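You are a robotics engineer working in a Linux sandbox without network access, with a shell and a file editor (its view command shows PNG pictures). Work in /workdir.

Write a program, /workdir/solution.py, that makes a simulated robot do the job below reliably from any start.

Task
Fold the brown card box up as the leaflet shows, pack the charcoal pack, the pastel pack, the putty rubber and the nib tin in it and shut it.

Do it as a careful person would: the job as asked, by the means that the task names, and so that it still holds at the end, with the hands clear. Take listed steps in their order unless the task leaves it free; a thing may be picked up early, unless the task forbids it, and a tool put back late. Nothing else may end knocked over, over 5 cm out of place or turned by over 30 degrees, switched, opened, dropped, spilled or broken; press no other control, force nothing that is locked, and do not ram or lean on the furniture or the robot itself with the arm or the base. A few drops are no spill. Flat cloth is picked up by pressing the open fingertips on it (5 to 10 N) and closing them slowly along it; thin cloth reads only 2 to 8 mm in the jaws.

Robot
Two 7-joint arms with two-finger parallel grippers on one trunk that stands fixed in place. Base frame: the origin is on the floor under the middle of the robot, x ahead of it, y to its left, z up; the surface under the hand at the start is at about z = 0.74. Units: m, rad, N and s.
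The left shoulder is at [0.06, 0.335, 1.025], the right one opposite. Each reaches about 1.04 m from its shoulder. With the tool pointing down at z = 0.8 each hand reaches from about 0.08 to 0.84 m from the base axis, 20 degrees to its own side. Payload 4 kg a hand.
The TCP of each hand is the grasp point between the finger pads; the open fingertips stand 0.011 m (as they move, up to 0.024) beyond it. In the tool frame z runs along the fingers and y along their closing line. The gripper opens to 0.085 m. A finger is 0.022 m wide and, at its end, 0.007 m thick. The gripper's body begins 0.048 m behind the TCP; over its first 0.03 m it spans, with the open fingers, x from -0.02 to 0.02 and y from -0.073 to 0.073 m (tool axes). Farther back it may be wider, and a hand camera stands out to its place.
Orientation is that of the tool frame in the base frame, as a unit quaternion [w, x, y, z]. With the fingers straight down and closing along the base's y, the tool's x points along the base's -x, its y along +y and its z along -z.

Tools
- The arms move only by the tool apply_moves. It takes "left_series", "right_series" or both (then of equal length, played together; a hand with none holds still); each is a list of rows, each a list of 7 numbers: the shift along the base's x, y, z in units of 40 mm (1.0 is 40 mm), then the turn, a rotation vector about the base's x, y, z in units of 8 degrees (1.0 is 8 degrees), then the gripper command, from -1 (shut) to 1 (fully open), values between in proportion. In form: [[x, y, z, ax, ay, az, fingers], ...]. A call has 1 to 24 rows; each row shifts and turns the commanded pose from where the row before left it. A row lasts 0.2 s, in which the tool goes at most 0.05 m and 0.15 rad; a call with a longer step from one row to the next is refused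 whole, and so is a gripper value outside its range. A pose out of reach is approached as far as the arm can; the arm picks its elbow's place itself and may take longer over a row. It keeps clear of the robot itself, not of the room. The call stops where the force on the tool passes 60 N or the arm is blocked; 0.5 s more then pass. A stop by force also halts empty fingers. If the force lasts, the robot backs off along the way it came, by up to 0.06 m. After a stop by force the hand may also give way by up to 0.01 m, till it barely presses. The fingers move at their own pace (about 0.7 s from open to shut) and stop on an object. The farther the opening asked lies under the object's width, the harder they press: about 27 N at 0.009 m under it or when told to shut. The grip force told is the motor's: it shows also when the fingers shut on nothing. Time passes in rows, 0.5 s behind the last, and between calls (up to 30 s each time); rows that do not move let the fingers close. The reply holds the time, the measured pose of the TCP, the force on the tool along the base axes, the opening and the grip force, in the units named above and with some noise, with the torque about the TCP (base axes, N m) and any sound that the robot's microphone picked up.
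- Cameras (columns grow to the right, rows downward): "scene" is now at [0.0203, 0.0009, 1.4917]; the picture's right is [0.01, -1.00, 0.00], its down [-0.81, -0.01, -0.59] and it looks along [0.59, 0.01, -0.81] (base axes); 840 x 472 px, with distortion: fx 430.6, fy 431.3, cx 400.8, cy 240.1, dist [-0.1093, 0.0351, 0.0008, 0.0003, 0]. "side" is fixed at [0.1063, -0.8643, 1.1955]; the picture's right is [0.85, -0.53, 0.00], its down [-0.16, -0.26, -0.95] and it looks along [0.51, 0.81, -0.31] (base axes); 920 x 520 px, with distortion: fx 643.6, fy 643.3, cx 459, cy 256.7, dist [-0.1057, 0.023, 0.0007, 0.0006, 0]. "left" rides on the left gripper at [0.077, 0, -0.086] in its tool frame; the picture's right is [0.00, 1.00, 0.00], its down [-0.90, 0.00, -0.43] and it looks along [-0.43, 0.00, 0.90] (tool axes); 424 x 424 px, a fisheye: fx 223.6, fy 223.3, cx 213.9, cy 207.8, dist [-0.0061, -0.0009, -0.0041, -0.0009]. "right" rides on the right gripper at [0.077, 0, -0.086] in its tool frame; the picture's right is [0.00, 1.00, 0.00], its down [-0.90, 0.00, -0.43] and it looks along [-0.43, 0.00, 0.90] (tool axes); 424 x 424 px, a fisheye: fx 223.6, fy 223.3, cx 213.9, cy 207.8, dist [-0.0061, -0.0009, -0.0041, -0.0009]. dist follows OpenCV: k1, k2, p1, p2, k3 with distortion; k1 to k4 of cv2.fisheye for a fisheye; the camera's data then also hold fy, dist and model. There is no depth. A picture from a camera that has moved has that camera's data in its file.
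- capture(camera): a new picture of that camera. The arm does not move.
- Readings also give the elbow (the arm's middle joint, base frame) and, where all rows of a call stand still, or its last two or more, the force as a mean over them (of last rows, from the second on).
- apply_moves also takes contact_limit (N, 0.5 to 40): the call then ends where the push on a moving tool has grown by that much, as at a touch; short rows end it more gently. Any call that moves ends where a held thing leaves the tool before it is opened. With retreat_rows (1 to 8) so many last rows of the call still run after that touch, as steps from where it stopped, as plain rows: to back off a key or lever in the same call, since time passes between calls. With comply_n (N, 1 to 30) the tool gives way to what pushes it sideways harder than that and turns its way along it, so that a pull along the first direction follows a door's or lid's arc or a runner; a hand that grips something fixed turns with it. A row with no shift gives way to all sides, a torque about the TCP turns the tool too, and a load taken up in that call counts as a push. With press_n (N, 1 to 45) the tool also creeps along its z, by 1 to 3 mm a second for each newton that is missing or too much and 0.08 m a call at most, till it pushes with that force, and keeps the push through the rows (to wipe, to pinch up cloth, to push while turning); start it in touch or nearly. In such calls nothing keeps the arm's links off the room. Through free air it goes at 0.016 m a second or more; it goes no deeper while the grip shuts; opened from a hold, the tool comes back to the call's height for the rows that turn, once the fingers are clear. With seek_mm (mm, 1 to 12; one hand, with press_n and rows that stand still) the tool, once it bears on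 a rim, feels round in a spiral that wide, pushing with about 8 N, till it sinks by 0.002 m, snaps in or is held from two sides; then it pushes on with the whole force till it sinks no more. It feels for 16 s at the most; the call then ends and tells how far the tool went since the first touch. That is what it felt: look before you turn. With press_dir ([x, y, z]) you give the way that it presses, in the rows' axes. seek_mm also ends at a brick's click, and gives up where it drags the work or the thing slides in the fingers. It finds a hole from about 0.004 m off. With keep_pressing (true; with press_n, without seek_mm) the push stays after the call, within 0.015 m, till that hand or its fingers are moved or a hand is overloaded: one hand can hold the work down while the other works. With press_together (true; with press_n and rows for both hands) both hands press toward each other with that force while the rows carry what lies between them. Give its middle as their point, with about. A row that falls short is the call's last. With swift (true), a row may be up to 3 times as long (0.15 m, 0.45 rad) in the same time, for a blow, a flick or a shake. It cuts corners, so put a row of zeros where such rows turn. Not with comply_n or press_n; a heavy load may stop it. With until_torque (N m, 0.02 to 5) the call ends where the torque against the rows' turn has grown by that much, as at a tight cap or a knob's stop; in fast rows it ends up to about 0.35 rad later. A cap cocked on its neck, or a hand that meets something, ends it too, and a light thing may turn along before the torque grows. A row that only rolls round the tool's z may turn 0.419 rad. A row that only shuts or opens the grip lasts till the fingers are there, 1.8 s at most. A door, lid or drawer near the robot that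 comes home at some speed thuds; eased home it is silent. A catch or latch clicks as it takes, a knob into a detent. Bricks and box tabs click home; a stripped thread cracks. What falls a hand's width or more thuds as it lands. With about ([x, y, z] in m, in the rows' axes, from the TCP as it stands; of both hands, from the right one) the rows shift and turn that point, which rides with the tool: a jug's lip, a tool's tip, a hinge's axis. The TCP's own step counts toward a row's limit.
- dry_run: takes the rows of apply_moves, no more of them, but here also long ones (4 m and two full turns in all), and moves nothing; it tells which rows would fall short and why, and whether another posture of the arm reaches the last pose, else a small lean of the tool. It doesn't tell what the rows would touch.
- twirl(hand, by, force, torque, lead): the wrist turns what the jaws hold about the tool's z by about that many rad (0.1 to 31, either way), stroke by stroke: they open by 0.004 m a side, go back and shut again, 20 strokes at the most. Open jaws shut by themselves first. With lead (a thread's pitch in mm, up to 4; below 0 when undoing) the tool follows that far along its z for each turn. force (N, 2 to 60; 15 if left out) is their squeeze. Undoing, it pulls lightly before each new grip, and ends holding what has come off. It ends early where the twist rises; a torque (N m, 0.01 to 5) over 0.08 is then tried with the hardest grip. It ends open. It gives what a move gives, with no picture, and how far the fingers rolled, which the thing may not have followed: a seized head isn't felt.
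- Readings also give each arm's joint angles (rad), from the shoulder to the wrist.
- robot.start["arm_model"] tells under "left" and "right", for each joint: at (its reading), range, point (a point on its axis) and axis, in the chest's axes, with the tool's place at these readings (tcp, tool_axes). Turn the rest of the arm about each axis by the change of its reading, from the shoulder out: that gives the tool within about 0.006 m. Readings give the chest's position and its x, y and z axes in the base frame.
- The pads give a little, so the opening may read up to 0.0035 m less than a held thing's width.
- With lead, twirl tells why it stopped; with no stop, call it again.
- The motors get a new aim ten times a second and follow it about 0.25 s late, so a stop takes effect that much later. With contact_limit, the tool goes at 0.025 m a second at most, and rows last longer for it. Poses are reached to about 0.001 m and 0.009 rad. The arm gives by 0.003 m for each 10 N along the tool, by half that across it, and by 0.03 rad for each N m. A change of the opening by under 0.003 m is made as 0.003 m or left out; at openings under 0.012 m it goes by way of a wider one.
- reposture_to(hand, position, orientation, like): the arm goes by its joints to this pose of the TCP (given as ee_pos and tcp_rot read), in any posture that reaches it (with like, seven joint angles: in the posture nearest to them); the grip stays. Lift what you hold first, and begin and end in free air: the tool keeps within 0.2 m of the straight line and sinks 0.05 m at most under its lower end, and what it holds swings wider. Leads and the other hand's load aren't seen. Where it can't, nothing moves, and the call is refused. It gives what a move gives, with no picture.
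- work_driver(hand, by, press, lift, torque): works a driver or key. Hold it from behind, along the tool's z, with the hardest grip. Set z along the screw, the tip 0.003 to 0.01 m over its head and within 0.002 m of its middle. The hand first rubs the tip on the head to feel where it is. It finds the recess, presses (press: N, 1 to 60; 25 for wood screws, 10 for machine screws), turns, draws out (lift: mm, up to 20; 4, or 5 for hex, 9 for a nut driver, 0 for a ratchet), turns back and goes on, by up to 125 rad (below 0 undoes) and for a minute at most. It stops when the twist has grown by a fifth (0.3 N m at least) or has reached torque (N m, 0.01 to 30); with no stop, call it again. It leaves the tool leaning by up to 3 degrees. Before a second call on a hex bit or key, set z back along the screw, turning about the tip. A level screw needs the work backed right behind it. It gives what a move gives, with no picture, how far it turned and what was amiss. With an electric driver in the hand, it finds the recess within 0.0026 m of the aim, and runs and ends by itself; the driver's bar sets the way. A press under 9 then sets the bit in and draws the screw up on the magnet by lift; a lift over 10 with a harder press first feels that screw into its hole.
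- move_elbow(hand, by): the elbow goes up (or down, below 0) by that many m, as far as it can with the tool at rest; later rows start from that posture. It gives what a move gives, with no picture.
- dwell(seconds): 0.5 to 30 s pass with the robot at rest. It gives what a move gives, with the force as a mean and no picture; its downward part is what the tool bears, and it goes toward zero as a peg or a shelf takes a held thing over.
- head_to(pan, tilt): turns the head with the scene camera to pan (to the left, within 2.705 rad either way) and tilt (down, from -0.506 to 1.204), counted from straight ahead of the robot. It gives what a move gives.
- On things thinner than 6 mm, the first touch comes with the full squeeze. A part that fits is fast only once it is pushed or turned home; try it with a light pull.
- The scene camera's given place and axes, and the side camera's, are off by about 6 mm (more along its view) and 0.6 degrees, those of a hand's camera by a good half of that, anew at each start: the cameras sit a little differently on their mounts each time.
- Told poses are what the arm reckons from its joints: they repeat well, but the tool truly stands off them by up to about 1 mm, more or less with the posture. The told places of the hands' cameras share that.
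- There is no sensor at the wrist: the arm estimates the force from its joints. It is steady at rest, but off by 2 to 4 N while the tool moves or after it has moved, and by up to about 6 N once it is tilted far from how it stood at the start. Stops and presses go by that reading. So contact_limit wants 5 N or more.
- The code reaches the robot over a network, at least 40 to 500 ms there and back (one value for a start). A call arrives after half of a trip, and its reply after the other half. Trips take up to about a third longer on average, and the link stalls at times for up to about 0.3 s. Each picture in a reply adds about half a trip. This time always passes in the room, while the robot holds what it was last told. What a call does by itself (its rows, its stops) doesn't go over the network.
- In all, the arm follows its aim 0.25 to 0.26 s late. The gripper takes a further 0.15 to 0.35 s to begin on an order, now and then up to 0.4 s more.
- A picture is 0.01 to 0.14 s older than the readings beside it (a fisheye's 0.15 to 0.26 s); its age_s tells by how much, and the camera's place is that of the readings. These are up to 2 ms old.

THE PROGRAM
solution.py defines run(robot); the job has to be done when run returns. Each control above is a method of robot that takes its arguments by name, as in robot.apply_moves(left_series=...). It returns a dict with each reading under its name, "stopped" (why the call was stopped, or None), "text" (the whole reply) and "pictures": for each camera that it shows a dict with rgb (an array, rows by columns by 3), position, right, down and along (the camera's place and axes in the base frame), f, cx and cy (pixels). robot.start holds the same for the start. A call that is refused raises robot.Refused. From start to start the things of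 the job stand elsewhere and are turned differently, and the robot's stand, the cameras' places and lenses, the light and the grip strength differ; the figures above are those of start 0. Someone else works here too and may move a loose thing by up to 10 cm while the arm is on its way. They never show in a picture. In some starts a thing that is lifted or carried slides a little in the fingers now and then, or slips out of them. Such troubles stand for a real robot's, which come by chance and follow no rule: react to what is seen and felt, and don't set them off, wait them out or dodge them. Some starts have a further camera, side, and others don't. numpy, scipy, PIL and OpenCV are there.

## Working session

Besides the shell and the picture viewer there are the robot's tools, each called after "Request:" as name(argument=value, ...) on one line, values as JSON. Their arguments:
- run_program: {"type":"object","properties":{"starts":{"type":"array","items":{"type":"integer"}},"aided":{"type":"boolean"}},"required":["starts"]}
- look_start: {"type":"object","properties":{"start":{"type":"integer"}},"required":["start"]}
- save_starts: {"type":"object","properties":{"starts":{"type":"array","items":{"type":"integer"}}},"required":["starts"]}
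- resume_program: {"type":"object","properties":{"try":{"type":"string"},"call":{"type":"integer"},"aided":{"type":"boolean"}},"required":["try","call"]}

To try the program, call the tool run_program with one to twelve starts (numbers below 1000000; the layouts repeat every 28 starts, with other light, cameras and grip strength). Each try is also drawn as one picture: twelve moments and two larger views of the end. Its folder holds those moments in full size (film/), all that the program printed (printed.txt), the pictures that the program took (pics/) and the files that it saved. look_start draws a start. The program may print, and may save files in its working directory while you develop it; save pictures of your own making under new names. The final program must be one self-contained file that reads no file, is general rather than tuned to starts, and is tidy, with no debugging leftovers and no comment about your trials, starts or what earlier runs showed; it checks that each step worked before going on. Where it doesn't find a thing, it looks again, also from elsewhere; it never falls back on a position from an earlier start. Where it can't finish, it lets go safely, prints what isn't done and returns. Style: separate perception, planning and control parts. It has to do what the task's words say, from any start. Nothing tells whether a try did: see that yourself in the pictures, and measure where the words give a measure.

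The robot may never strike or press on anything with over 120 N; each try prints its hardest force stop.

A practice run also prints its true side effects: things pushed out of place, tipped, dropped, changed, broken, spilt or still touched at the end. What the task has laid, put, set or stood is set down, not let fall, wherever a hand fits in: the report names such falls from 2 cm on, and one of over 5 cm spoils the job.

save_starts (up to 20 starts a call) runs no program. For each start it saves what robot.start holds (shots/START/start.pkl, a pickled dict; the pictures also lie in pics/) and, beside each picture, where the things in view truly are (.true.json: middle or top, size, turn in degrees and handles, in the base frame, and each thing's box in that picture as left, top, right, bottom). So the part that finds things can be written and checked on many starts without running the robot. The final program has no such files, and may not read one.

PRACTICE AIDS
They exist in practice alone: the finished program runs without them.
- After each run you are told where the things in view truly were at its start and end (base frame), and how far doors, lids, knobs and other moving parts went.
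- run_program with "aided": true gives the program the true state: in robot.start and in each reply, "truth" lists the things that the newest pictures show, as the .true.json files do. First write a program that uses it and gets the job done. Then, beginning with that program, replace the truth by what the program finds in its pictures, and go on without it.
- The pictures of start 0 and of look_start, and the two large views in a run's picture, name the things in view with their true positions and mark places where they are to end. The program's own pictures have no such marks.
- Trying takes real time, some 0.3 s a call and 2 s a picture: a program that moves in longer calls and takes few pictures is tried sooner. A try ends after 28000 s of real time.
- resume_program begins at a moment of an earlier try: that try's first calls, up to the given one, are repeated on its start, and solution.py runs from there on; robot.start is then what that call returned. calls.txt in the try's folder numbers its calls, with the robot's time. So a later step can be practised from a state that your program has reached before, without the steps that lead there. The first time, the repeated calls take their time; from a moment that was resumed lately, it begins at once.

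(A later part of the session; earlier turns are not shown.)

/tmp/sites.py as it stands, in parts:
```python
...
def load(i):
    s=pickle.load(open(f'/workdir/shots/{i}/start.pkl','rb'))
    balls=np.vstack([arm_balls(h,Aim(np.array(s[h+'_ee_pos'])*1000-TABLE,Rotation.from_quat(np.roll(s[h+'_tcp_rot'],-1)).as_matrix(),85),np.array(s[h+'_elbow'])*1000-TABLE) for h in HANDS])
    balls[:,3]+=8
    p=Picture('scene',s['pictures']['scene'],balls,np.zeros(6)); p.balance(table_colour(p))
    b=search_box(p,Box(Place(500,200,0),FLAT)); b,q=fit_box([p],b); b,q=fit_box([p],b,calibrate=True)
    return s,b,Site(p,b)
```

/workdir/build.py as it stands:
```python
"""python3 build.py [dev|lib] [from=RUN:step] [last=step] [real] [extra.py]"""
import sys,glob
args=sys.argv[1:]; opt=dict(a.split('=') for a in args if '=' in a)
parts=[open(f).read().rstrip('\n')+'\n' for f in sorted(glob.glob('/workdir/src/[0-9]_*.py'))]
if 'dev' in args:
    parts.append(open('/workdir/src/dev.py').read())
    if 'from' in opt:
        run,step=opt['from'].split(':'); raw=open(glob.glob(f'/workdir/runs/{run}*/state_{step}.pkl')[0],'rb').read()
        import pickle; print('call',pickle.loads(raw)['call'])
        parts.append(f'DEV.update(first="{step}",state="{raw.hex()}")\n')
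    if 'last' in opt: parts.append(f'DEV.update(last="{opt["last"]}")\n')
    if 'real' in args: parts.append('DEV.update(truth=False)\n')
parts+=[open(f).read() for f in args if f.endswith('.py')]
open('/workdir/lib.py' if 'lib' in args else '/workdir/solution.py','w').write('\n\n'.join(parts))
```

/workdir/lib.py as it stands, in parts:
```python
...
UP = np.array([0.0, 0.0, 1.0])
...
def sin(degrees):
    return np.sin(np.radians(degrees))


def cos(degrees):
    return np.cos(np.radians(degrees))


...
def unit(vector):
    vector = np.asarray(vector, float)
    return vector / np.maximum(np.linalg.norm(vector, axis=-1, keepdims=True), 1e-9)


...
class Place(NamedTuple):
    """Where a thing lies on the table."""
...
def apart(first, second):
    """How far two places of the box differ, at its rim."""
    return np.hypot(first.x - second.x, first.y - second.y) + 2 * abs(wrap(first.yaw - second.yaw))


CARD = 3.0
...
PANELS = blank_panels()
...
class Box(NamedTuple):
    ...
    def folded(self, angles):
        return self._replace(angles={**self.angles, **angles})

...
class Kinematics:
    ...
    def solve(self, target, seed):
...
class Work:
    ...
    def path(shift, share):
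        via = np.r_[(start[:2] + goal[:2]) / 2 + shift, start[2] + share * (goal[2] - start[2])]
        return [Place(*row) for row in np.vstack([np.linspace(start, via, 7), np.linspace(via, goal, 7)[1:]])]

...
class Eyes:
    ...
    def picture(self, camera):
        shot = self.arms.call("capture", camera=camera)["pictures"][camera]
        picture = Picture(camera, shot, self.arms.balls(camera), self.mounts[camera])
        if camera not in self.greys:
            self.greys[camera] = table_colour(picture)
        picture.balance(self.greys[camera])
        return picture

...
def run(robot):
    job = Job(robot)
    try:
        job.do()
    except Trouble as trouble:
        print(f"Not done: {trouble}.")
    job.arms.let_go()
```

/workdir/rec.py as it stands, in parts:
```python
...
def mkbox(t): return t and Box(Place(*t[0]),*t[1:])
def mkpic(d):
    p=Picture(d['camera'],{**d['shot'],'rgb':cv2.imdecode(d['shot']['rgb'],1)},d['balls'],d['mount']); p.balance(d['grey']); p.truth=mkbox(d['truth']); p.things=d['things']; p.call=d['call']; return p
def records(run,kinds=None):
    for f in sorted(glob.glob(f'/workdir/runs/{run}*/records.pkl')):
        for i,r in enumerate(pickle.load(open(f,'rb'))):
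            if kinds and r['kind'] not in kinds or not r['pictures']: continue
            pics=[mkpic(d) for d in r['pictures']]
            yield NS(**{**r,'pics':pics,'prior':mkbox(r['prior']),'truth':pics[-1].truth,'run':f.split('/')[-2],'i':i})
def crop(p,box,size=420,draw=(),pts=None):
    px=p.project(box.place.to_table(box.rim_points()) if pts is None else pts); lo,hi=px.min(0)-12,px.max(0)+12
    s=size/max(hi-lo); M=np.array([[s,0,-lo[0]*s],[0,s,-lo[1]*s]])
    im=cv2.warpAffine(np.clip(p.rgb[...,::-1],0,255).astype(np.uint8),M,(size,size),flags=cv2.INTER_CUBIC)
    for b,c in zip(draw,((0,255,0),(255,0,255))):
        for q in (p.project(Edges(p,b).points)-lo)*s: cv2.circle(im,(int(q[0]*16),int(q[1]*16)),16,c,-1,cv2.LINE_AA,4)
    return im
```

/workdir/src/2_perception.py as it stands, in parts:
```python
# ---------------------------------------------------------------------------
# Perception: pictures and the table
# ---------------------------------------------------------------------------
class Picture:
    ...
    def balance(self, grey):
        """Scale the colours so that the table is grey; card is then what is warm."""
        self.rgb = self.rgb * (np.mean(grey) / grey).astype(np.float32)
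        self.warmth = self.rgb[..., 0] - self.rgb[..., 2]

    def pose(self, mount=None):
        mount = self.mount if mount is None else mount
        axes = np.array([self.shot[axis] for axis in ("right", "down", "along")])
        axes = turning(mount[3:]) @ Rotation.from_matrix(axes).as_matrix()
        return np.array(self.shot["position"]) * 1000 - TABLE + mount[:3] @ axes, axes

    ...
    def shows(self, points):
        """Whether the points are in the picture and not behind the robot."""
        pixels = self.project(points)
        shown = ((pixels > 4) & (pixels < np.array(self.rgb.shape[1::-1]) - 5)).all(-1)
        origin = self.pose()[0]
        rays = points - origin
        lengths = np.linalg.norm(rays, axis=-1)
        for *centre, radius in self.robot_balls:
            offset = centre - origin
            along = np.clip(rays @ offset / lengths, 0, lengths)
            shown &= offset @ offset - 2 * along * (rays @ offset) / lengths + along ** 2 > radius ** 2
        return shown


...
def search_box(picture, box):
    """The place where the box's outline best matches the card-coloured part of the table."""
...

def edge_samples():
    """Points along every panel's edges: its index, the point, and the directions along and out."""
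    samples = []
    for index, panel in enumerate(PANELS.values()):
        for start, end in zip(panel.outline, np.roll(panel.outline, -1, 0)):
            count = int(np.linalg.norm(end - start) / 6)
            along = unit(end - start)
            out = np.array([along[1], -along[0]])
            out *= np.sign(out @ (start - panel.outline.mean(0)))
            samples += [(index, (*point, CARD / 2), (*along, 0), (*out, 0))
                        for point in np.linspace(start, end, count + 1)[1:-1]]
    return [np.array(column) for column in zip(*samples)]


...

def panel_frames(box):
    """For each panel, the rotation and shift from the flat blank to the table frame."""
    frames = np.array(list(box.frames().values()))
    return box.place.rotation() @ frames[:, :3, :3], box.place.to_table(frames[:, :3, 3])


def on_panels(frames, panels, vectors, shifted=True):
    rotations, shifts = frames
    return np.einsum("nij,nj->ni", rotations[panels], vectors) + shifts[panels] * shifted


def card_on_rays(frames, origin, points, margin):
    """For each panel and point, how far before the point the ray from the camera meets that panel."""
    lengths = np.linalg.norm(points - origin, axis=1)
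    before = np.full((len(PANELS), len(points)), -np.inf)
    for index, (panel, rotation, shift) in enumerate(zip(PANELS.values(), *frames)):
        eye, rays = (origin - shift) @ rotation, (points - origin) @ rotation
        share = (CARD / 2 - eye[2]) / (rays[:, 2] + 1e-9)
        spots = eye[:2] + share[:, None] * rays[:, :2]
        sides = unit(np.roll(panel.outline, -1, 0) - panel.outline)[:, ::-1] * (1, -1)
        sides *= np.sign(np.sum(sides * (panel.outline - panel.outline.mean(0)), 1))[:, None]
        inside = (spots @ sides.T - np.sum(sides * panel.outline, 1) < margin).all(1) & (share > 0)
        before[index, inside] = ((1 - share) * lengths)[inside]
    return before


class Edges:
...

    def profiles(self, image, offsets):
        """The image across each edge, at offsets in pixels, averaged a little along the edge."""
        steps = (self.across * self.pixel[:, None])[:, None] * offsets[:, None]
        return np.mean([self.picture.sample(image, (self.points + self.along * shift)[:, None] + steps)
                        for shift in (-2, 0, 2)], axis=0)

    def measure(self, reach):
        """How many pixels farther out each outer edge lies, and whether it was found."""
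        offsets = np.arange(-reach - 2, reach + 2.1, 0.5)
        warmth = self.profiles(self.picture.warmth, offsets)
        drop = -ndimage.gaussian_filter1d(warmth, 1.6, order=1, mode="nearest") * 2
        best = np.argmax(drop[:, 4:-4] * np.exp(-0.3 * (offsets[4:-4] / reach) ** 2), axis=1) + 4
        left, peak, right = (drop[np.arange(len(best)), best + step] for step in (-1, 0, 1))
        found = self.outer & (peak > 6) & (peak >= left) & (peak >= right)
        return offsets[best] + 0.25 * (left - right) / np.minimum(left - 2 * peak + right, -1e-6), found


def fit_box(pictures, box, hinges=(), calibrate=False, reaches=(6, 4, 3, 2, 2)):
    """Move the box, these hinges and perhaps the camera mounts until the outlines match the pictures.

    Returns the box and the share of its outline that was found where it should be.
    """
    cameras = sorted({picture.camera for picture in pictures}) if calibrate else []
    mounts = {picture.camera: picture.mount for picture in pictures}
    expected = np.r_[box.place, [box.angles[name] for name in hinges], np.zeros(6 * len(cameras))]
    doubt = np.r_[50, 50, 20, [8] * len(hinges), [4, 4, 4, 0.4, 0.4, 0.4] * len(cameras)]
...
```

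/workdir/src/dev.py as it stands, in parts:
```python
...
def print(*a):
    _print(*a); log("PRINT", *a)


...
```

```bash
cd /workdir && cp -r src /tmp/src_043 && python3 - <<'E'
import re
s=open('src/2_perception.py').read()
s=s.replace('''        self.warmth = self.rgb[..., 0] - self.rgb[..., 2]
''','''        self.warmth = self.rgb[..., 0] - self.rgb[..., 2]
        self.light = self.rgb.mean(-1) + 10
''')
s=s.replace('''        origin = self.pose()[0]
        rays = points - origin
        lengths = np.linalg.norm(rays, axis=-1)
        for *centre, radius in self.robot_balls:
            offset = centre - origin
            along = np.clip(rays @ offset / lengths, 0, lengths)
            shown &= offset @ offset - 2 * along * (rays @ offset) / lengths + along ** 2 > radius ** 2
        return shown
''','''        origin = self.pose()[0]
        centres, radii = self.robot_balls[:, :3] - origin, self.robot_balls[:, 3]
        ahead = unit(points - origin) @ centres.T
        along = np.clip(ahead, 0, np.linalg.norm(points - origin, axis=-1, keepdims=True))
        return shown & ((centres ** 2).sum(1) - (2 * ahead - along) * along > radii ** 2).all(-1)
''')
a=s.index('def edge_samples():'); b=s.index('def panel_frames(box):')
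s=s[:a]+'''def panel_sides(panel):
    """For each side of a panel's outline: its two ends and its outward normal."""
    for start, end in zip(panel.outline, np.roll(panel.outline, -1, 0)):
        out = unit(end - start)[::-1] * (1, -1)
        yield start, end, out * np.sign(out @ (start - panel.outline.mean(0)))


# Each panel is where (x, y, 1) times its bounds is nowhere positive.
BOUNDS = np.array([np.resize([(*out, -out @ start) for start, _, out in panel_sides(panel)], (7, 3)).T
                   for panel in PANELS.values()])


def edge_samples():
    """Points along every panel's edges: its index, the point, the directions along and out, and if it is cut."""
    return [np.array(column) for column in zip(*(
        (index, (*point, CARD / 2), (*unit(end - start), 0), (*out, 0),
         (np.r_[point + out / 2, 1] @ BOUNDS).max(1).min() > 0)
        for index, panel in enumerate(PANELS.values()) for start, end, out in panel_sides(panel)
        for point in np.linspace(start, end, int(np.linalg.norm(end - start) / 6) + 1)[1:-1]))]


EDGE_PANEL, EDGE_POINT, EDGE_ALONG, EDGE_OUT, EDGE_CUT = edge_samples()


'''+s[b:]
a=s.index('def card_on_rays('); b=s.index('    def profiles(self')
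s=s[:a]+'''def card_on_rays(frames, origin, points):
    """For each panel and point, how far before the point the ray from the camera meets that panel."""
    rotations, shifts = frames
    eyes, rays = (origin - shifts)[:, None] @ rotations, (points - origin) @ rotations
    share = (CARD / 2 - eyes[..., 2]) / (rays[..., 2] + 1e-9)
    spots = eyes[..., :2] + share[..., None] * rays[..., :2]
    inside = (spots @ BOUNDS[:, :2] + BOUNDS[:, 2:] < 1).all(-1) & (share > 0)
    return np.where(inside, (1 - share) * np.linalg.norm(points - origin, axis=1), -np.inf)


class Edges:
    """The box's edges that a picture should show, and how the picture changes across them."""

    def __init__(self, picture, box):
        frames = panel_frames(box)
        origin = picture.pose()[0]
        along = on_panels(frames, EDGE_PANEL, EDGE_ALONG, False)
        across = unit(np.cross(along, on_panels(frames, EDGE_PANEL, EDGE_POINT) - origin))
        across *= np.sign(np.sum(across * on_panels(frames, EDGE_PANEL, EDGE_OUT, False), 1))[:, None]
        local = EDGE_POINT + UP * np.sign(np.sum(across * frames[0][EDGE_PANEL, :, 2], 1))[:, None] * CARD / 2
        points = on_panels(frames, EDGE_PANEL, local)
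        pixel = np.linalg.norm(points - origin, axis=1) / picture.shot["f"]
        covering = card_on_rays(frames, origin, points)
        covering[EDGE_PANEL, np.arange(len(points))] = -np.inf
        outer = card_on_rays(frames, origin, points + across * (2.5 * pixel)[:, None]).max(0) == -np.inf
        seen = (covering.max(0) < 3) & picture.shows(points) & (outer | EDGE_CUT)
        self.picture = picture
        self.outer, self.panels, self.local, self.points = outer[seen], EDGE_PANEL[seen], local[seen], points[seen]
        self.along, self.across, self.pixel = along[seen], across[seen], pixel[seen]

'''+s[b:]
s=s.replace('''    def measure(self, reach):''','''    def support(self):
        """For each edge point, from -1 where the picture shows no such edge to 1 where it shows it well."""
        offsets = np.arange(-3.0, 4)
        warmth, light = (self.profiles(image, offsets) for image in (self.picture.warmth, self.picture.light))
        steps = np.where(self.outer[:, None], -np.diff(warmth), abs(np.diff(light))) / light.mean(1)[:, None]
        return 2 * np.tanh(np.maximum(steps @ (0.1, 0.5, 1, 1, 0.5, 0.1), 0) / 0.25) - 1

    def measure(self, reach):''')
open('src/2_perception.py','w').write(s)
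E
python3 build.py lib && cat > /tmp/l3.py <<'E'
import sys; sys.path.insert(0,'/workdir')
from rec import *
import time
R=pickle.load(open('/tmp/looks.pkl','rb'))
print(len(EDGE_CUT),EDGE_CUT.sum())
def agree(pics,box): return sum(Edges(p,box).support().sum() for p in pics)
t=time.time(); [agree(R[0].pics,R[0].truth) for _ in range(20)]; print((time.time()-t)/20)
res={}
for r in R[::3]:
    box,m=fit_box(r.pics,r.truth)
    out=[]
    for h in r.hinges:
        A=np.arange(-15,125,2.0)+r.truth.angles[h]%2
        S=np.array([agree(r.pics,box.folded({h:a})) for a in A])
        b=A[S.argmax()]; far=S[abs(A-b)>12].max()
        out.append(f"{h}:{r.truth.angles[h]:.0f}->{b:.0f} ({S.max()-far:.0f})")
    print(r.run[4:],r.i,round(m,2),'T'*box.tipped,*out)
E
time python3 /tmp/l3.py
```

```text
821 259Traceback (most recent call last):
  File "/tmp/l3.py", line 7, in <module>
    t=time.time(); [agree(R[0].pics,R[0].truth) for _ in range(20)]; print((time.time()-t)/20)
                    ~~~~~^^^^^^^^^^^^^^^^^^^^^^
  File "/tmp/l3.py", line 6, in agree
    def agree(pics,box): return sum(Edges(p,box).support().sum() for p in pics)
                                ~~~^^^^^^^^^^^^^^^^^^^^^^^^^^^^^^^^^^^^^^^^^^^^
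  File "/tmp/l3.py", line 6, in <genexpr>
    def agree(pics,box): return sum(Edges(p,box).support().sum() for p in pics)
                                    ~~~~~~~~~~~~~~~~~~~~^^
  File "/workdir/lib.py", line 429, in support
    warmth, light = (self.profiles(image, offsets) for image in (self.picture.warmth, self.picture.light))
                                                                                      ^^^^^^^^^^^^^^^^^^
AttributeError: 'Picture' object has no attribute 'light'

real	0m2.928s
user	0m0.782s
sys	0m2.274s
```

```bash
cd /workdir && cat > /tmp/mk.py <<'E'
import sys; sys.path.insert(0,'/workdir')
from rec import *
pickle.dump([r for r in records(sys.argv[1],['look']) if r.hinges],open('/tmp/looks.pkl','wb'))
E
python3 /tmp/mk.py 043; time python3 /tmp/l3.py
```

```text
bash:  7150 Killed                     python3 /tmp/mk.py 043
Traceback (most recent call last):
  File "/tmp/l3.py", line 4, in <module>
    R=pickle.load(open('/tmp/looks.pkl','rb'))
EOFError: Ran out of input

real	0m1.377s
user	0m0.621s
sys	0m0.773s
```

```bash
cd /workdir && rm -f /tmp/looks.pkl; free -m | head -2; sed -i "s/^R=pickle.load.*/import itertools; R=(r for r in records('043',['look']) if r.hinges)/; s/^t=time.time(); \[agree.*/r=next(R); t=time.time(); [agree(r.pics,r.truth) for _ in range(20)]; print((time.time()-t)\/20)/; s/for r in R\[::3\]:/for r in itertools.islice(R,0,None,3):/" /tmp/l3.py; export OMP_NUM_THREADS=1 OPENBLAS_NUM_THREADS=1; time python3 /tmp/l3.py
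```

```text
               total        used        free      shared  buff/cache   available
Mem:            3984         276        3761          13         141        3708
821 259
0.009573721885681152
start0 8 0.68  right side:86->88 (124)
start0 15 0.62  left side:68->71 (97) left back ear:96->99 (21) left front ear:-6->-2 (39)
start1 8 0.59  right side:85->86 (132)
start1 17 0.6  right side:86->87 (56) right back ear:94->95 (11) right front ear:94->93 (24)
start1 30 0.59 T back wall:36->35 (431)
start1 39 0.64 T right lid wing:94->92 (61)
start1 75 0.59  back wall:51->50 (288) lid:46->45 (205)
start10 3 0.73  left side:87->88 (128)
start10 14 0.73  left side:87->88 (111) left back ear:94->95 (17) left front ear:95->92 (21)
start10 25 0.63  front wall:90->88 (94) inner wall:98->107 (33)
start10 36 0.63 T left lid wing:96->97 (45)
start11 3 0.68  left side:87->88 (121)
start11 14 0.68  right side:86->85 (163) right back ear:40->41 (17) right front ear:-10->-11 (20)
start11 27 0.62 T back wall:36->35 (374)
start11 36 0.62 T right lid wing:97->96 (27)
start12 3 0.76  left side:86->86 (86)
start12 14 0.71  right side:86->85 (114) right back ear:94->96 (13) right front ear:94->91 (10)
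start12 27 0.68 T lid flap:65->56 (2)
start12 35 0.64  back wall:36->37 (193)
start2 8 0.74  right side:85->86 (125)
start2 19 0.62  front wall:89->88 (90) inner wall:96->103 (53)
start2 30 0.58  left lid wing:96->97 (39)
start3 3 0.78  left side:87->88 (125)
start3 14 0.75  left side:87->88 (96) left back ear:94->95 (19) left front ear:96->97 (19)
start3 27 0.72 T back wall:36->35 (433)
start3 36 0.69 T right lid wing:93->92 (54)
start4 3 0.77  left side:86->87 (104)
start4 14 0.74  left side:86->88 (86) left back ear:94->97 (14) left front ear:94->92 (22)
start4 27 0.68  back wall:29->30 (145)
start4 36 0.75  right lid wing:94->93 (37)
start4 66 0.73  back wall:30->31 (151) lid:0->1 (83)
start5 8 0.67  right side:85->86 (119)
start5 19 0.6  front wall:89->88 (85) inner wall:97->104 (60)
start5 30 0.62 T left lid wing:94->94 (45)
start5 63 0.67  back wall:87->86 (215) lid:93->90 (52)
start6 11 0.77  left side:89->90 (102) left back ear:94->97 (20) left front ear:94->92 (23)
start6 24 0.7 T back wall:37->36 (412)
start6 33 0.73 T right lid wing:93->92 (57)
start7 3 0.36  left side:86->83 (75)
start7 14 0.64  right side:74->74 (110) right back ear:94->99 (18) right front ear:-12->-11 (32)
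start7 25 0.72  front wall:89->88 (70) inner wall:96->103 (16)
start7 36 0.65 T left lid wing:95->96 (48)
start7 69 0.56  back wall:87->86 (231) lid:93->88 (60)
start8 11 0.73  left side:87->88 (95) left back ear:94->101 (14) left front ear:94->93 (18)
start8 22 0.71  front wall:89->88 (93) inner wall:95->104 (32)
start8 33 0.76  left lid wing:96->97 (42)
real	1m10.821s
user	1m6.870s
sys	0m0.593s
```

```bash
cd /workdir && python3 - <<'E'
s=open('src/2_perception.py').read()
a=s.index('def fit_box('); b=s.index('# ---------------------------------------------------------------------------\n# Perception: the goods')
s=s[:a]+'''def fit_place(pictures, box, calibrate=False, reaches=(6, 4, 3, 2, 2)):
    """Move the box, and perhaps the cameras on their mounts, until its outline matches the pictures."""
    cameras = sorted({picture.camera for picture in pictures}) if calibrate else []
    mounts = {picture.camera: picture.mount for picture in pictures}
    expected = np.r_[box.place, np.zeros(6 * len(cameras))]
    doubt = np.r_[50, 50, 20, [4, 4, 4, 0.4, 0.4, 0.4] * len(cameras)]
    state = expected.copy()

    def unpack(values):
        return box._replace(place=Place(*values[:3])), {**mounts, **dict(zip(cameras, values[3:].reshape(-1, 6)))}

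    def misfit(values, sightings):
        trial, trial_mounts = unpack(values)
        frames = panel_frames(trial)
        parts = [np.zeros(0)]
        for picture, panels, local, normals in sightings:
            origin, axes = picture.pose(trial_mounts[picture.camera])
            parts.append(np.sum((on_panels(frames, panels, local) - origin) @ axes.T * normals, 1))
        return np.concatenate(parts)

    for reach in reaches:
        sightings = [(picture, *edges.sightings(reach)) for picture in pictures
                     for edges in [Edges(picture, unpack(state)[0])] if edges.outer.any()]
        errors = misfit(state, sightings)
        slopes = np.column_stack([(misfit(state + nudge, sightings) - errors) / 0.01
                                  for nudge in np.eye(len(state)) * 0.01])
        change = np.zeros(len(state))
        for _ in range(8):
            weights = 1 / (1 + ((errors + slopes @ change) / (reach / 4)) ** 2)
            change = np.linalg.solve(slopes.T * weights @ slopes + np.diag(doubt ** -2.0),
                                     (expected - state) / doubt ** 2 - slopes.T * weights @ errors)
        state += change
        for picture in pictures:
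            picture.mount = unpack(state)[1][picture.camera]
    return unpack(state)[0]


def support(pictures, box):
    return np.concatenate([Edges(picture, box).support() for picture in pictures])


def likeliest(pictures, boxes):
    return max(boxes, key=lambda box: support(pictures, box).sum())


def borne_out(pictures, box):
    votes = support(pictures, box)
    return len(votes) > 40 and votes.mean() > 0.1


def fit_hinges(pictures, box, hinges, offsets):
    for name in hinges:
        angles = box.angles[name] + offsets
        box = likeliest(pictures, [box.folded({name: angle}) for angle in angles if -18 < angle < 125])
    return box


def stances(box):
    """With its back wall creased and its lid open, the box rests on its floor or on its lid."""
    either = box.angles["back wall"] > 10 and box.angles["lid"] < 20
    return [box._replace(tipped=tipped) for tipped in (False, True)[:1 + either]]


USUAL_ANGLES = [{"back wall": 33}, {"back wall": 48, "lid": 44}, {"back wall": 87, "lid": 92},
                {"front wall": 48, "wall top": 25, "inner wall": 55}]


def fit_box(pictures, box, hinges):
    """The state of the box that best explains the pictures, the first of which is from the head."""
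    def refined(trial):
        trial = fit_hinges(pictures, fit_place(pictures, trial), hinges, np.arange(-141, 142, 3))
        return fit_hinges(pictures, fit_place(pictures, trial), hinges, np.arange(-8, 9))

    guesses = [guess for angles in [{}] + USUAL_ANGLES if set(angles) <= set(hinges)
               for guess in stances(box.folded(angles))]
    best = likeliest(pictures, map(refined, guesses))
    if not borne_out(pictures, best):
        best = likeliest(pictures, [refined(search_box(pictures[0], guess)) for guess in guesses])
    return best


'''+s[b:]
a=s.index('    def measure(self, reach):'); b=s.index('def fit_place(')
s=s[:a]+'''    def sightings(self, reach):
        """The outer edge points found within `reach` pixels: panel, point and the normal of their plane of sight."""
        offsets = np.arange(-reach - 2, reach + 2.1, 0.5)
        warmth = self.profiles(self.picture.warmth, offsets)
        drop = -ndimage.gaussian_filter1d(warmth, 1.6, order=1, mode="nearest") * 2
        best = np.argmax(drop[:, 4:-4] * np.exp(-0.3 * (offsets[4:-4] / reach) ** 2), axis=1) + 4
        left, peak, right = (drop[np.arange(len(best)), best + step] for step in (-1, 0, 1))
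        found = self.outer & (peak > 6) & (peak >= left) & (peak >= right)
        offset = offsets[best] + 0.25 * (left - right) / np.minimum(left - 2 * peak + right, -1e-6)
        origin, axes = self.picture.pose()
        spots = self.points + self.across * (offset * self.pixel)[:, None]
        normals = unit(np.cross(self.along, spots - origin)) @ axes.T / self.pixel[:, None]
        return self.panels[found], self.local[found], normals[found]


'''+s[b:]
s=s.replace('''        offsets = np.arange(-3.0, 4)
''','''        if not len(self.points):
            return np.zeros(0)
        offsets = np.arange(-3.0, 4)
''')
open('src/2_perception.py','w').write(s)
E
python3 build.py lib && cat > /tmp/l4.py <<'E'
import sys; sys.path.insert(0,'/workdir')
from rec import *
rng=np.random.default_rng(0)
out=[]
for r in records('043',['glance','look']):
    b=likeliest(r.pics,[fit_place(r.pics,s) for s in stances(r.prior)])
    v=support(r.pics,b)
    a=rng.uniform(0,360); d=rng.uniform(25,100)
    pr=r.prior._replace(place=Place(r.prior.place.x+d*cos(a),r.prior.place.y+d*sin(a),r.prior.place.yaw+rng.uniform(-10,10)))
    c=likeliest(r.pics,[fit_place(r.pics,s) for s in stances(pr)]); w=support(r.pics,c)
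    out.append((r.run,r.i,r.kind,len(v),v.mean(),apart(b.place,r.truth.place),b.tipped==r.truth.tipped,w.mean(),apart(c.place,r.truth.place),apart(c.place,pr.place)))
pickle.dump(out,open('/tmp/l4.pkl','wb'))
np.set_printoptions(precision=2)
for k in ('glance','look'):
    o=[x for x in out if x[2]==k]
    print(k,len(o),'n',np.percentile([x[3] for x in o],[0,5,50]),'sup',np.percentile([x[4] for x in o],[0,1,5,25,50,90]),'err',np.percentile([x[5] for x in o],[50,90,99,100]))
    print('  displaced sup',np.percentile([x[7] for x in o if x[8]>10],[50,90,99,100]))
    for x in o:
        if x[4]<0.1 or x[5]>7 or not x[6]: print('  ',x[0],x[1],x[3],round(x[4],2),round(x[5],1),x[6])
E
export OMP_NUM_THREADS=1 OPENBLAS_NUM_THREADS=1; time python3 /tmp/l4.py
```

```text
glance 347 n [211.  244.3 425. ] sup [-0.08  0.18  0.31  0.5   0.56  0.64] err [1.77 3.24 4.92 8.82]
  displaced sup [-0.7  -0.39 -0.13  0.08]
   043_start1 16 282 -0.04 2.6 True
   043_start2 25 585 0.06 2.9 True
   043_start2 49 336 0.24 8.8 True
   043_start7 4 410 -0.08 1.8 True
look 217 n [461.  474.6 563. ] sup [-0.88 -0.68  0.19  0.46  0.54  0.65] err [  1.72   2.97  42.23 174.79]
  displaced sup [-0.7  -0.43 -0.14 -0.12]
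   043_start0 11 534 -0.88 174.8 True
   043_start1 14 533 -0.69 43.1 True
   043_start1 72 577 -0.09 2.9 True
   043_start1 78 642 0.1 1.5 True
   043_start2 24 560 0.04 2.3 True
   043_start3 11 533 -0.46 17.6 True
   043_start7 3 551 -0.76 76.7 True
   043_start7 14 575 -0.59 37.1 True
   043_start8 3 555 -0.23 37.5 True
real	3m2.819s
user	2m54.169s
sys	0m0.688s
```

```bash
cd /workdir && sed -n 1,22p runs/043_start7/log.txt | cut -c1-180; sed -n 4,18p runs/043_start8/log.txt | cut -c1-180; grep -n "MOVED" runs/043_*/log.txt | cut -c1-150
```

```text
mounts [ 1.3 -0.   5.   0.3 -0.3  0.1] [-1.3  1.9  6.2  0.1  0.3  0.2] [ -1.    0.1 -10.    0.2   0.2   0.1]
survey 29 [383.1  16.  -34.3]  err [0.7 1.1 0.1] {} 
# raise_sides 29
== raise the left side 29 88
   31 fly r [ 34.8 -34.7 109.7] w61 F[ 1.7 -0.9 -0.2]  [-0.2  1.1 -1.2  1.6  0.5  1.2  1.5]
glance 33 [383.2  16.  -34.5]  err [0.9 0.9 0.3] {} 
   34  r [ 35.  -34.7  11.9] w61 F[-0.6 -0.2 -0.5]  
   35 press r [ 35.2 -34.    8.3] w63 F[-0.6 -3.6 30.5]  
   37 fly l [-127.   -34.7  112.6] w40 F[ 0.5 -0.5  0.3]  [ 0.1  0.5 -1.2  2.2  0.8  0.8 -2.8]
glance 39 [383.2  16.  -34.5]  err [0.5 0.6 0.2] {} 
   40  l [-127.   -34.7   12.6] w40 F[0.1 0.3 0.2]  
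   41  l [-116.   -34.7    3.1] w42 F[-17.   -0.6  13.6]  
   42  l [-103.7  -33.1   32.7] w42 F[-12.8   1.9   2.3] LS=39 
   43  l [-127.1  -33.8    4.7] w40 F[ 1.2  0.8 -0.1] LS=13 
   45  l [-45.6 -33.8  28.4] w41 F[-5.7  1.2  9.6] LS=146 LBE=-28 LFE=-28 
   46  l [-89.4 -34.3  79.2] w40 F[-0.4  1.3 -2.3] LS=86 LBE=-12 LFE=-12 
   MOVED 49 apply_moves brown card box [-23. -73.   9.] 5
   ! 49  thud
look 54 [362.7 -61.1 -29.5]  err [ 52.4 100.3   2.9] {'LS': (86, 85)} RFE=9
== slide the box 54 177
   56 fly l [-91.1   0.3 109.5] w50 F[-0.2 -0.4 -0.1]  [ 0.3  0.9 -1.3  1.9  0.9  1.1  0.2]
glance 58 [362.8 -61.2 -29.6]  err [-1.1  0.9 -0.2] {} 
== raise the left side 29 90
   31 fly r [ 34.6 -35.4 109.6] w60 F[ 3.9 -3.6  2.4]  [-0.1  1.1 -1.2  1.4  0.5  1.3  1.6]
glance 33 [403.   19.2 -30.5]  err [1.5 0.7 0.3] {} 
   34  r [ 34.6 -35.3  12.2] w60 F[ 0.7 -3.1  3.2]  
   35 press r [ 34.6 -33.4   8.2] w63 F[-0.6 -7.3 32.9]  
   37 fly l [-126.3  -34.7  112.2] w40 F[-0.5  0.8 -1.1]  [ 0.1  1.2 -1.8  2.2  1.3  1.6  3. ]
glance 39 [403.   19.4 -30.4]  err [0.6 1.1 0.2] {} 
   40  l [-126.8  -35.1   11.3] w40 F[ 0.4 -1.3 -0.2]  
   41  l [-114.7  -35.4    3.1] w45 F[-20.4   0.9  12.8]  
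   42  l [-100.9  -34.7   33.6] w43 F[-15.3   3.5   6.3] LS=41 
   43  l [-126.4  -34.8    3.8] w40 F[-0.2 -0.2 -0.7] LS=10 
   45  l [-44.4 -34.9  27.9] w41 F[-5.8  1.9 10.8] LS=146 LBE=-27 LFE=-27 
   46  l [-90.  -34.7  78.3] w40 F[-0.5  0.3 -1.9] LS=86 LBE=-12 LFE=-12 
   MOVED 49 apply_moves brown card box [-18. -44.   1.] 1
look 54 [388.9 -25.9 -28.7]  err [20.5 37.9  0.1] {'LS': (86, 82)} 
runs/043_start1/log.txt:82:   MOVED 150 apply_moves brown card box [-34. -10. -32.] -16
runs/043_start1/log.txt:86:   MOVED 153 apply_moves brown card box [ 6. 28. -2.] -5
runs/043_start1/log.txt:185:   MOVED 300 apply_moves brown card box [77.  0. 76.] 0
runs/043_start1/log.txt:187:   MOVED 302 apply_moves brown card box [-62.   0. -31.] 0
runs/043_start1/log.txt:318:   MOVED 460 apply_moves putty rubber [50. 15.  0.] 2
runs/043_start11/log.txt:165:   MOVED 274 apply_moves brown card box [77.  0. 76.] 0
runs/043_start11/log.txt:167:   MOVED 276 apply_moves brown card box [-62.   0. -31.] 0
runs/043_start11/log.txt:241:   MOVED 387 apply_moves charcoal pack [-15.  74. -58.] -3
runs/043_start12/log.txt:156:   MOVED 252 apply_moves brown card box [77.  0. 76.] 0
runs/043_start12/log.txt:158:   MOVED 254 apply_moves brown card box [-63.   0. -32.] 0
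runs/043_start2/log.txt:153:   MOVED 253 apply_moves brown card box [78.  0. 75.] 0
runs/043_start2/log.txt:156:   MOVED 254 apply_moves brown card box [-69.   0. -40.] 0
runs/043_start2/log.txt:157:   MOVED 255 apply_moves brown card box [-10.   0. -37.] 0
runs/043_start2/log.txt:163:   MOVED 265 apply_moves brown card box [10.  0. 37.] 0
runs/043_start2/log.txt:174:   MOVED 280 apply_moves brown card box [-11.   0. -38.] 0
runs/043_start2/log.txt:179:   MOVED 290 apply_moves brown card box [10.  0. 37.] 0
runs/043_start2/log.txt:190:   MOVED 305 apply_moves brown card box [-10.   0. -38.] 0
runs/043_start2/log.txt:195:   MOVED 315 apply_moves brown card box [10.  0. 36.] 0
runs/043_start2/log.txt:206:   MOVED 330 apply_moves brown card box [-11.   0. -38.] 0
runs/043_start3/log.txt:57:   MOVED 114 apply_moves brown card box [ -7.  11. -34.] 4
runs/043_start3/log.txt:167:   MOVED 272 apply_moves brown card box [77.  1. 76.] 0
runs/043_start3/log.txt:169:   MOVED 274 apply_moves brown card box [-62.  -1. -32.] 0
runs/043_start4/log.txt:164:   MOVED 274 apply_moves brown card box [77.  0. 76.] 0
runs/043_start4/log.txt:167:   MOVED 275 apply_moves brown card box [-69.   0. -42.] 0
runs/043_start4/log.txt:168:   MOVED 277 apply_moves brown card box [ -9.   0. -35.] 0
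runs/043_start4/log.txt:174:   MOVED 287 apply_moves brown card box [ 9.  0. 36.] 0
runs/043_start4/log.txt:185:   MOVED 302 apply_moves brown card box [-10.   0. -37.] 0
runs/043_start4/log.txt:190:   MOVED 312 apply_moves brown card box [10.  0. 36.] 0
runs/043_start4/log.txt:201:   MOVED 327 apply_moves brown card box [ -7.   0. -37.] 1
runs/043_start4/log.txt:206:   MOVED 337 apply_moves brown card box [ 8.  0. 34.] 0
runs/043_start4/log.txt:217:   MOVED 352 apply_moves brown card box [-10.  -1. -37.] 0
runs/043_start5/log.txt:153:   MOVED 252 apply_moves brown card box [77.  0. 76.] 0
runs/043_start5/log.txt:155:   MOVED 254 apply_moves brown card box [-62.   0. -31.] 0
runs/043_start6/log.txt:156:   MOVED 254 apply_moves brown card box [78.  0. 76.] 0
runs/043_start6/log.txt:158:   MOVED 256 apply_moves brown card box [-62.   0. -31.] 0
runs/043_start6/log.txt:288:   MOVED 414 apply_moves putty rubber [52. -3.  0.] 1
runs/043_start6/log.txt:289:   MOVED 415 apply_moves putty rubber [47. -2.  0.] -1
runs/043_start7/log.txt:17:   MOVED 49 apply_moves brown card box [-23. -73.   9.] 5
runs/043_start7/log.txt:86:   MOVED 155 apply_moves brown card box [ -8. -14. -35.] -4
runs/043_start7/log.txt:192:   MOVED 311 apply_moves brown card box [77.  0. 76.] 0
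runs/043_start7/log.txt:194:   MOVED 313 apply_moves brown card box [-62.   0. -31.] 0
runs/043_start8/log.txt:17:   MOVED 49 apply_moves brown card box [-18. -44.   1.] 1
runs/043_start8/log.txt:166:   MOVED 275 apply_moves brown card box [78. -1. 76.] 0
runs/043_start8/log.txt:169:   MOVED 276 apply_moves brown card box [-69.   1. -40.] 0
runs/043_start8/log.txt:170:   MOVED 277 apply_moves brown card box [ -7.   0. -17.] 0
runs/043_start8/log.txt:172:   MOVED 278 apply_moves brown card box [ -3.   0. -20.] 0
runs/043_start8/log.txt:178:   MOVED 288 apply_moves brown card box [ 9.  0. 36.] 0
runs/043_start8/log.txt:189:   MOVED 303 apply_moves brown card box [-11.   0. -38.] 0
runs/043_start8/log.txt:194:   MOVED 313 apply_moves brown card box [10.  0. 36.] 0
runs/043_start8/log.txt:205:   MOVED 328 apply_moves brown card box [-11.   0. -38.] 0
runs/043_start8/log.txt:210:   MOVED 338 apply_moves brown card box [ 9.  0. 36.] 0
runs/043_start8/log.txt:221:   MOVED 353 apply_moves brown card box [-11.   0. -38.] 0
```

```bash
cd /workdir && sed -n 46,51p runs/043_start7/calls.txt | cut -c1-200; ls runs/043_start7/film; grep -h "press" runs/043_*/log.txt | awk '$1<40' | cut -c1-80; sed -n 40,62p runs/043_start0/log.txt | cut -c1-170
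```

```text
46 144.7 s apply_moves
47 147.9 s apply_moves
48 155.4 s apply_moves
49 159.3 s apply_moves
50 159.6 s capture
51 170.6 s reposture_to
00_0s.png
01_155s.png
02_308s.png
03_610s.png
04_802s.png
05_1059s.png
06_1147s.png
07_1249s.png
08_1300s.png
09_1398s.png
10_1426s.png
11_1494s.png
   35 press l [35.2 -1.3  8.3] w64 F[-4.9  1.8 30.4]  
   35 press r [44.4  0.7  8.4] w62 F[ 0.8 -8.2 28.9]  
   35 press r [43.9  0.4  8.2] w64 F[ 5.7 -1.1 29.4]  
   35 press r [34.9  1.   8.5] w63 F[ 1.7  0.5 30.3]  
   35 press r [33.9  1.9  8.5] w61 F[ 6.4 -1.6 25.1]  
   35 press r [34.4  1.2  9.3] w62 F[ 1.4 -4.3 30.7]  
   35 press r [35.7  1.4  8.6] w64 F[ 3.1 -2.7 29.3]  
   35 press r [33.3  1.7  8.4] w64 F[ 5.6  0.2 28.9]  
   35 press r [34.6 -0.5  8.3] w64 F[ 5.1 -0.1 31. ]  
   35 press r [35.1  0.2  8.7] w62 F[ 4.2 -1.2 31.3]  
   35 press r [ 35.2 -34.    8.3] w63 F[-0.6 -3.6 30.5]  
   35 press r [ 34.6 -33.4   8.2] w63 F[-0.6 -7.3 32.9]  
   88  r [90.  -1.2 77.4] w40 F[-0.4 -2.1 -1.9] RS=86 RBE=-13 RFE=-13 
look 96 [453.8 205.4 -89.8]  err [0.2 1.  0.3] {'RS': (86, 88)} 
# fold_ears 96
== fold the left ears in 96 266
   98 fly r [ 34.7  -0.7 109.8] w60 F[-0.5 -2.8  1.5]  [ 0.1  1.1 -1.1  1.5  0.9  0.7  0.2]
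glance 100 [453.8 205.4 -89.8]  err [0.9 0.9 0.3] {} 
   101  r [34.9 -0.8 11.3] w60 F[ 0.6 -0.2  1.1]  
   102 press r [35.2  0.7  8.8] w62 F[ 3.8 -2.7 15. ]  
   104 fly l [-122.3  107.5   85.3] w0 F[ 1.3 -1.4  0.2]  [-0.9  1.  -1.3  1.7  0.9  0.9  2.6]
glance 106 [454.  205.8 -90. ]  err [0.6 1.  0.4] {} 
   107  l [-121.8  107.5   11.4] w0 F[ 1.5 -1.7 -0.5]  
   108  l [-72.1  97.5  11.9] w0 F[0.9 1.7 0. ] LS=91 LBE=66 
   109  l [-91.6  92.5  14.1] w50 F[ 0.5 -0.9 -1.5] LBE=85 
   110  l [-87.   37.2  14.6] w50 F[1.3 1.3 0.1] LS=82 LBE=145 
   112  l [-84.   37.2  13.4] w20 F[-1.8  0.7 -1.6] LS=91 LBE=161 
   113  l [-82.8  36.4  14.2] w56 F[ 1.4 -2.1  0.3] LS=84 LBE=135 
   114  l [-77.4  92.1  84.2] w60 F[ 4.9 -3.1 -6.5] FW=3 BW=6 LID=2 LS=60 LBE=92 RS=90 
   ! 115 stopped in row 4 (right hand): the held thing left the tool; the commanded pose is now the measured one 
   116  l [-120.4 -107.6   89.7] w55 F[ 5.   2.1 -4.1] BW=4 LS=46 LBE=142 RS=24 RBE=-0 RFE=-0 
   ! 117 stopped in row 13 (left hand): the force on the tool changed by as much as was asked; the commanded pose now lies on the row's line, as far along as the tool got
   117  l [-123.9 -109.5   36.2] w55 F[ 0.4 -3.3  0.3] FW=1 BW=0 LS=65 RS=-0 
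PRINT Trying to fold the left ears in: stopped in row 13 (left hand): the force on the tool changed by as much as was asked; the commanded pose now lies on the row's line
look 126 [381.9 228.7 -42.9]  err [ 86.1 -15.2 -43.7] {'LS': (68, 84), 'LBE': (96, -6), 'LFE': (-6, -6)} LID=-0 LS=68 LBE=96
```

```bash
cd /workdir
cat > /tmp/l5.py <<'E'
import sys; sys.path.insert(0,'/workdir')
from rec import *
import time
part=int(sys.argv[1]); run=sys.argv[2]
for k,r in enumerate(records(run,['look'])):
    if k%2!=part: continue
    t=time.time(); b=fit_box(r.pics,r.prior,r.hinges); v=support(r.pics,b).mean()
    d=[b.angles[h]-r.truth.angles[h] for h in r.hinges]
    bad=apart(b.place,r.truth.place)>5 or b.tipped!=r.truth.tipped or v<0.25 or any(abs(x)>4.5 and not (h=='inner wall' and x<14) for x,h in zip(d,r.hinges))
    print('BAD' if bad else 'ok ',r.run[4:],r.i,f'{time.time()-t:.0f}s sup {v:.2f} err {apart(b.place,r.truth.place):.1f}',b.tipped,r.truth.tipped,*[f"{h}:{r.truth.angles[h]:.0f}->{b.angles[h]:.0f}" for h in r.hinges],flush=True)
E
export OMP_NUM_THREADS=1 OPENBLAS_NUM_THREADS=1; time (python3 /tmp/l5.py 0 043 > /tmp/o0 & python3 /tmp/l5.py 1 043 > /tmp/o1; wait); cat /tmp/o0 /tmp/o1 | grep -E "BAD|flap" | sort; cat /tmp/o0 /tmp/o1 | grep -c ok
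```

```text
BAD start0 11 5s sup 0.18 err 2.9 False False left side:68->69 left back ear:96->98 left front ear:-6->-6
BAD start1 22 2s sup 0.47 err 5.8 False False front wall:52->64 inner wall:75->77
BAD start1 78 6s sup 0.67 err 1.6 False False back wall:43->38 lid:42->46
BAD start10 22 2s sup 0.29 err 3.3 False False front wall:52->69 inner wall:74->-1
BAD start10 33 2s sup 0.57 err 1.1 True True lid flap:65->54
BAD start11 30 3s sup 0.46 err 1.7 True True lid flap:66->55
BAD start12 27 2s sup 0.51 err 1.0 True True lid flap:65->56
BAD start2 27 2s sup 0.37 err 2.0 False False lid flap:66->61
BAD start2 61 7s sup 0.38 err 2.7 False False back wall:87->87 lid:93->86
BAD start3 11 2s sup 0.26 err 13.0 False False left side:79->65 left back ear:94->96 left front ear:-11->-18
BAD start3 30 2s sup 0.60 err 1.7 True True lid flap:65->60
BAD start4 30 3s sup 0.66 err 1.2 False False lid flap:67->60
BAD start5 27 2s sup 0.50 err 0.9 True True lid flap:65->54
BAD start6 27 2s sup 0.54 err 1.5 True True lid flap:65->59
BAD start7 11 3s sup 0.51 err 1.0 False False left side:87->87 left back ear:93->98 left front ear:94->92
BAD start7 22 2s sup 0.32 err 0.9 False False front wall:52->69 inner wall:47->-1
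BAD start7 3 3s sup 0.06 err 4.4 False False left side:86->80
BAD start7 33 2s sup 0.50 err 2.8 True True lid flap:67->57
BAD start8 30 3s sup 0.59 err 1.1 False False lid flap:65->60
BAD start8 64 7s sup 0.59 err 0.4 False False back wall:87->87 lid:93->87
ok  start1 33 2s sup 0.61 err 1.4 True True lid flap:66->63
197
real	4m3.299s
user	6m59.744s
sys	0m1.219s
```

```bash
cd /workdir && cat > /tmp/l6.py <<'E'
import sys; sys.path.insert(0,'/workdir')
from rec import *
cols=[]
for spec in sys.argv[1:]:
    run,i=spec.split(':')
    for r in records(run+'/../'+run,['look','glance']) if 0 else records_of(run,int(i)):
        b=fit_box(r.pics,r.prior,getattr(r,'hinges',()))
        t=fit_place(r.pics,r.truth)
        print(spec,{k:round(v) for k,v in r.truth.angles.items() if abs(v)>3},support(r.pics,b).sum(),support(r.pics,t).sum(),np.array(t.place)-r.truth.place)
        cols.append(np.vstack([crop(p,r.truth,480,(t,b)) for p in r.pics[:2]]))
cv2.imwrite('/tmp/m.png',np.hstack(cols))
E
cat >> rec.py <<'E'
def records_of(run,i):
    r=pickle.load(open(f'/workdir/runs/{run}/records.pkl','rb'))[i]
    pics=[mkpic(d) for d in r['pictures']]
    yield NS(**{**r,'pics':pics,'prior':mkbox(r['prior']),'truth':pics[-1].truth,'run':run,'i':i})
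E
python3 /tmp/l6.py 043_start10:22 043_start3:11 043_start2:61 043_start5:27
```

```text
043_start10:22 {'front wall': 52, 'wall top': 25, 'inner wall': 74, 'left side': 87, 'left back ear': 89, 'left front ear': 89, 'right side': 86, 'right back ear': 94, 'right front ear': 89} 169.32749152473934 388.56809261213465 [0.4 1.2 0. ]
043_start3:11 {'left side': 79, 'left back ear': 94, 'left front ear': -11, 'right side': 73, 'right back ear': -9, 'right front ear': -9} 133.8220574847103 286.68007146984246 [ 1.4 -0.4 -0.4]
043_start2:61 {'front wall': 90, 'wall top': 80, 'inner wall': 99, 'back wall': 87, 'lid': 93, 'lid flap': 86, 'left side': 89, 'left back ear': 90, 'left front ear': 90, 'left lid wing': 95, 'right side': 89, 'right back ear': 90, 'right front ear': 90, 'right lid wing': 95} 211.69507223322137 193.51355990571525 [1.8 1.1 0.2]
043_start5:27 {'front wall': 90, 'wall top': 80, 'inner wall': 99, 'back wall': 36, 'lid flap': 65, 'left side': 89, 'left back ear': 92, 'left front ear': 90, 'right side': 89, 'right back ear': 93, 'right front ear': 90} 267.95053007136426 260.2833980643006 [ 0.5 -0.6 -0.1]
```

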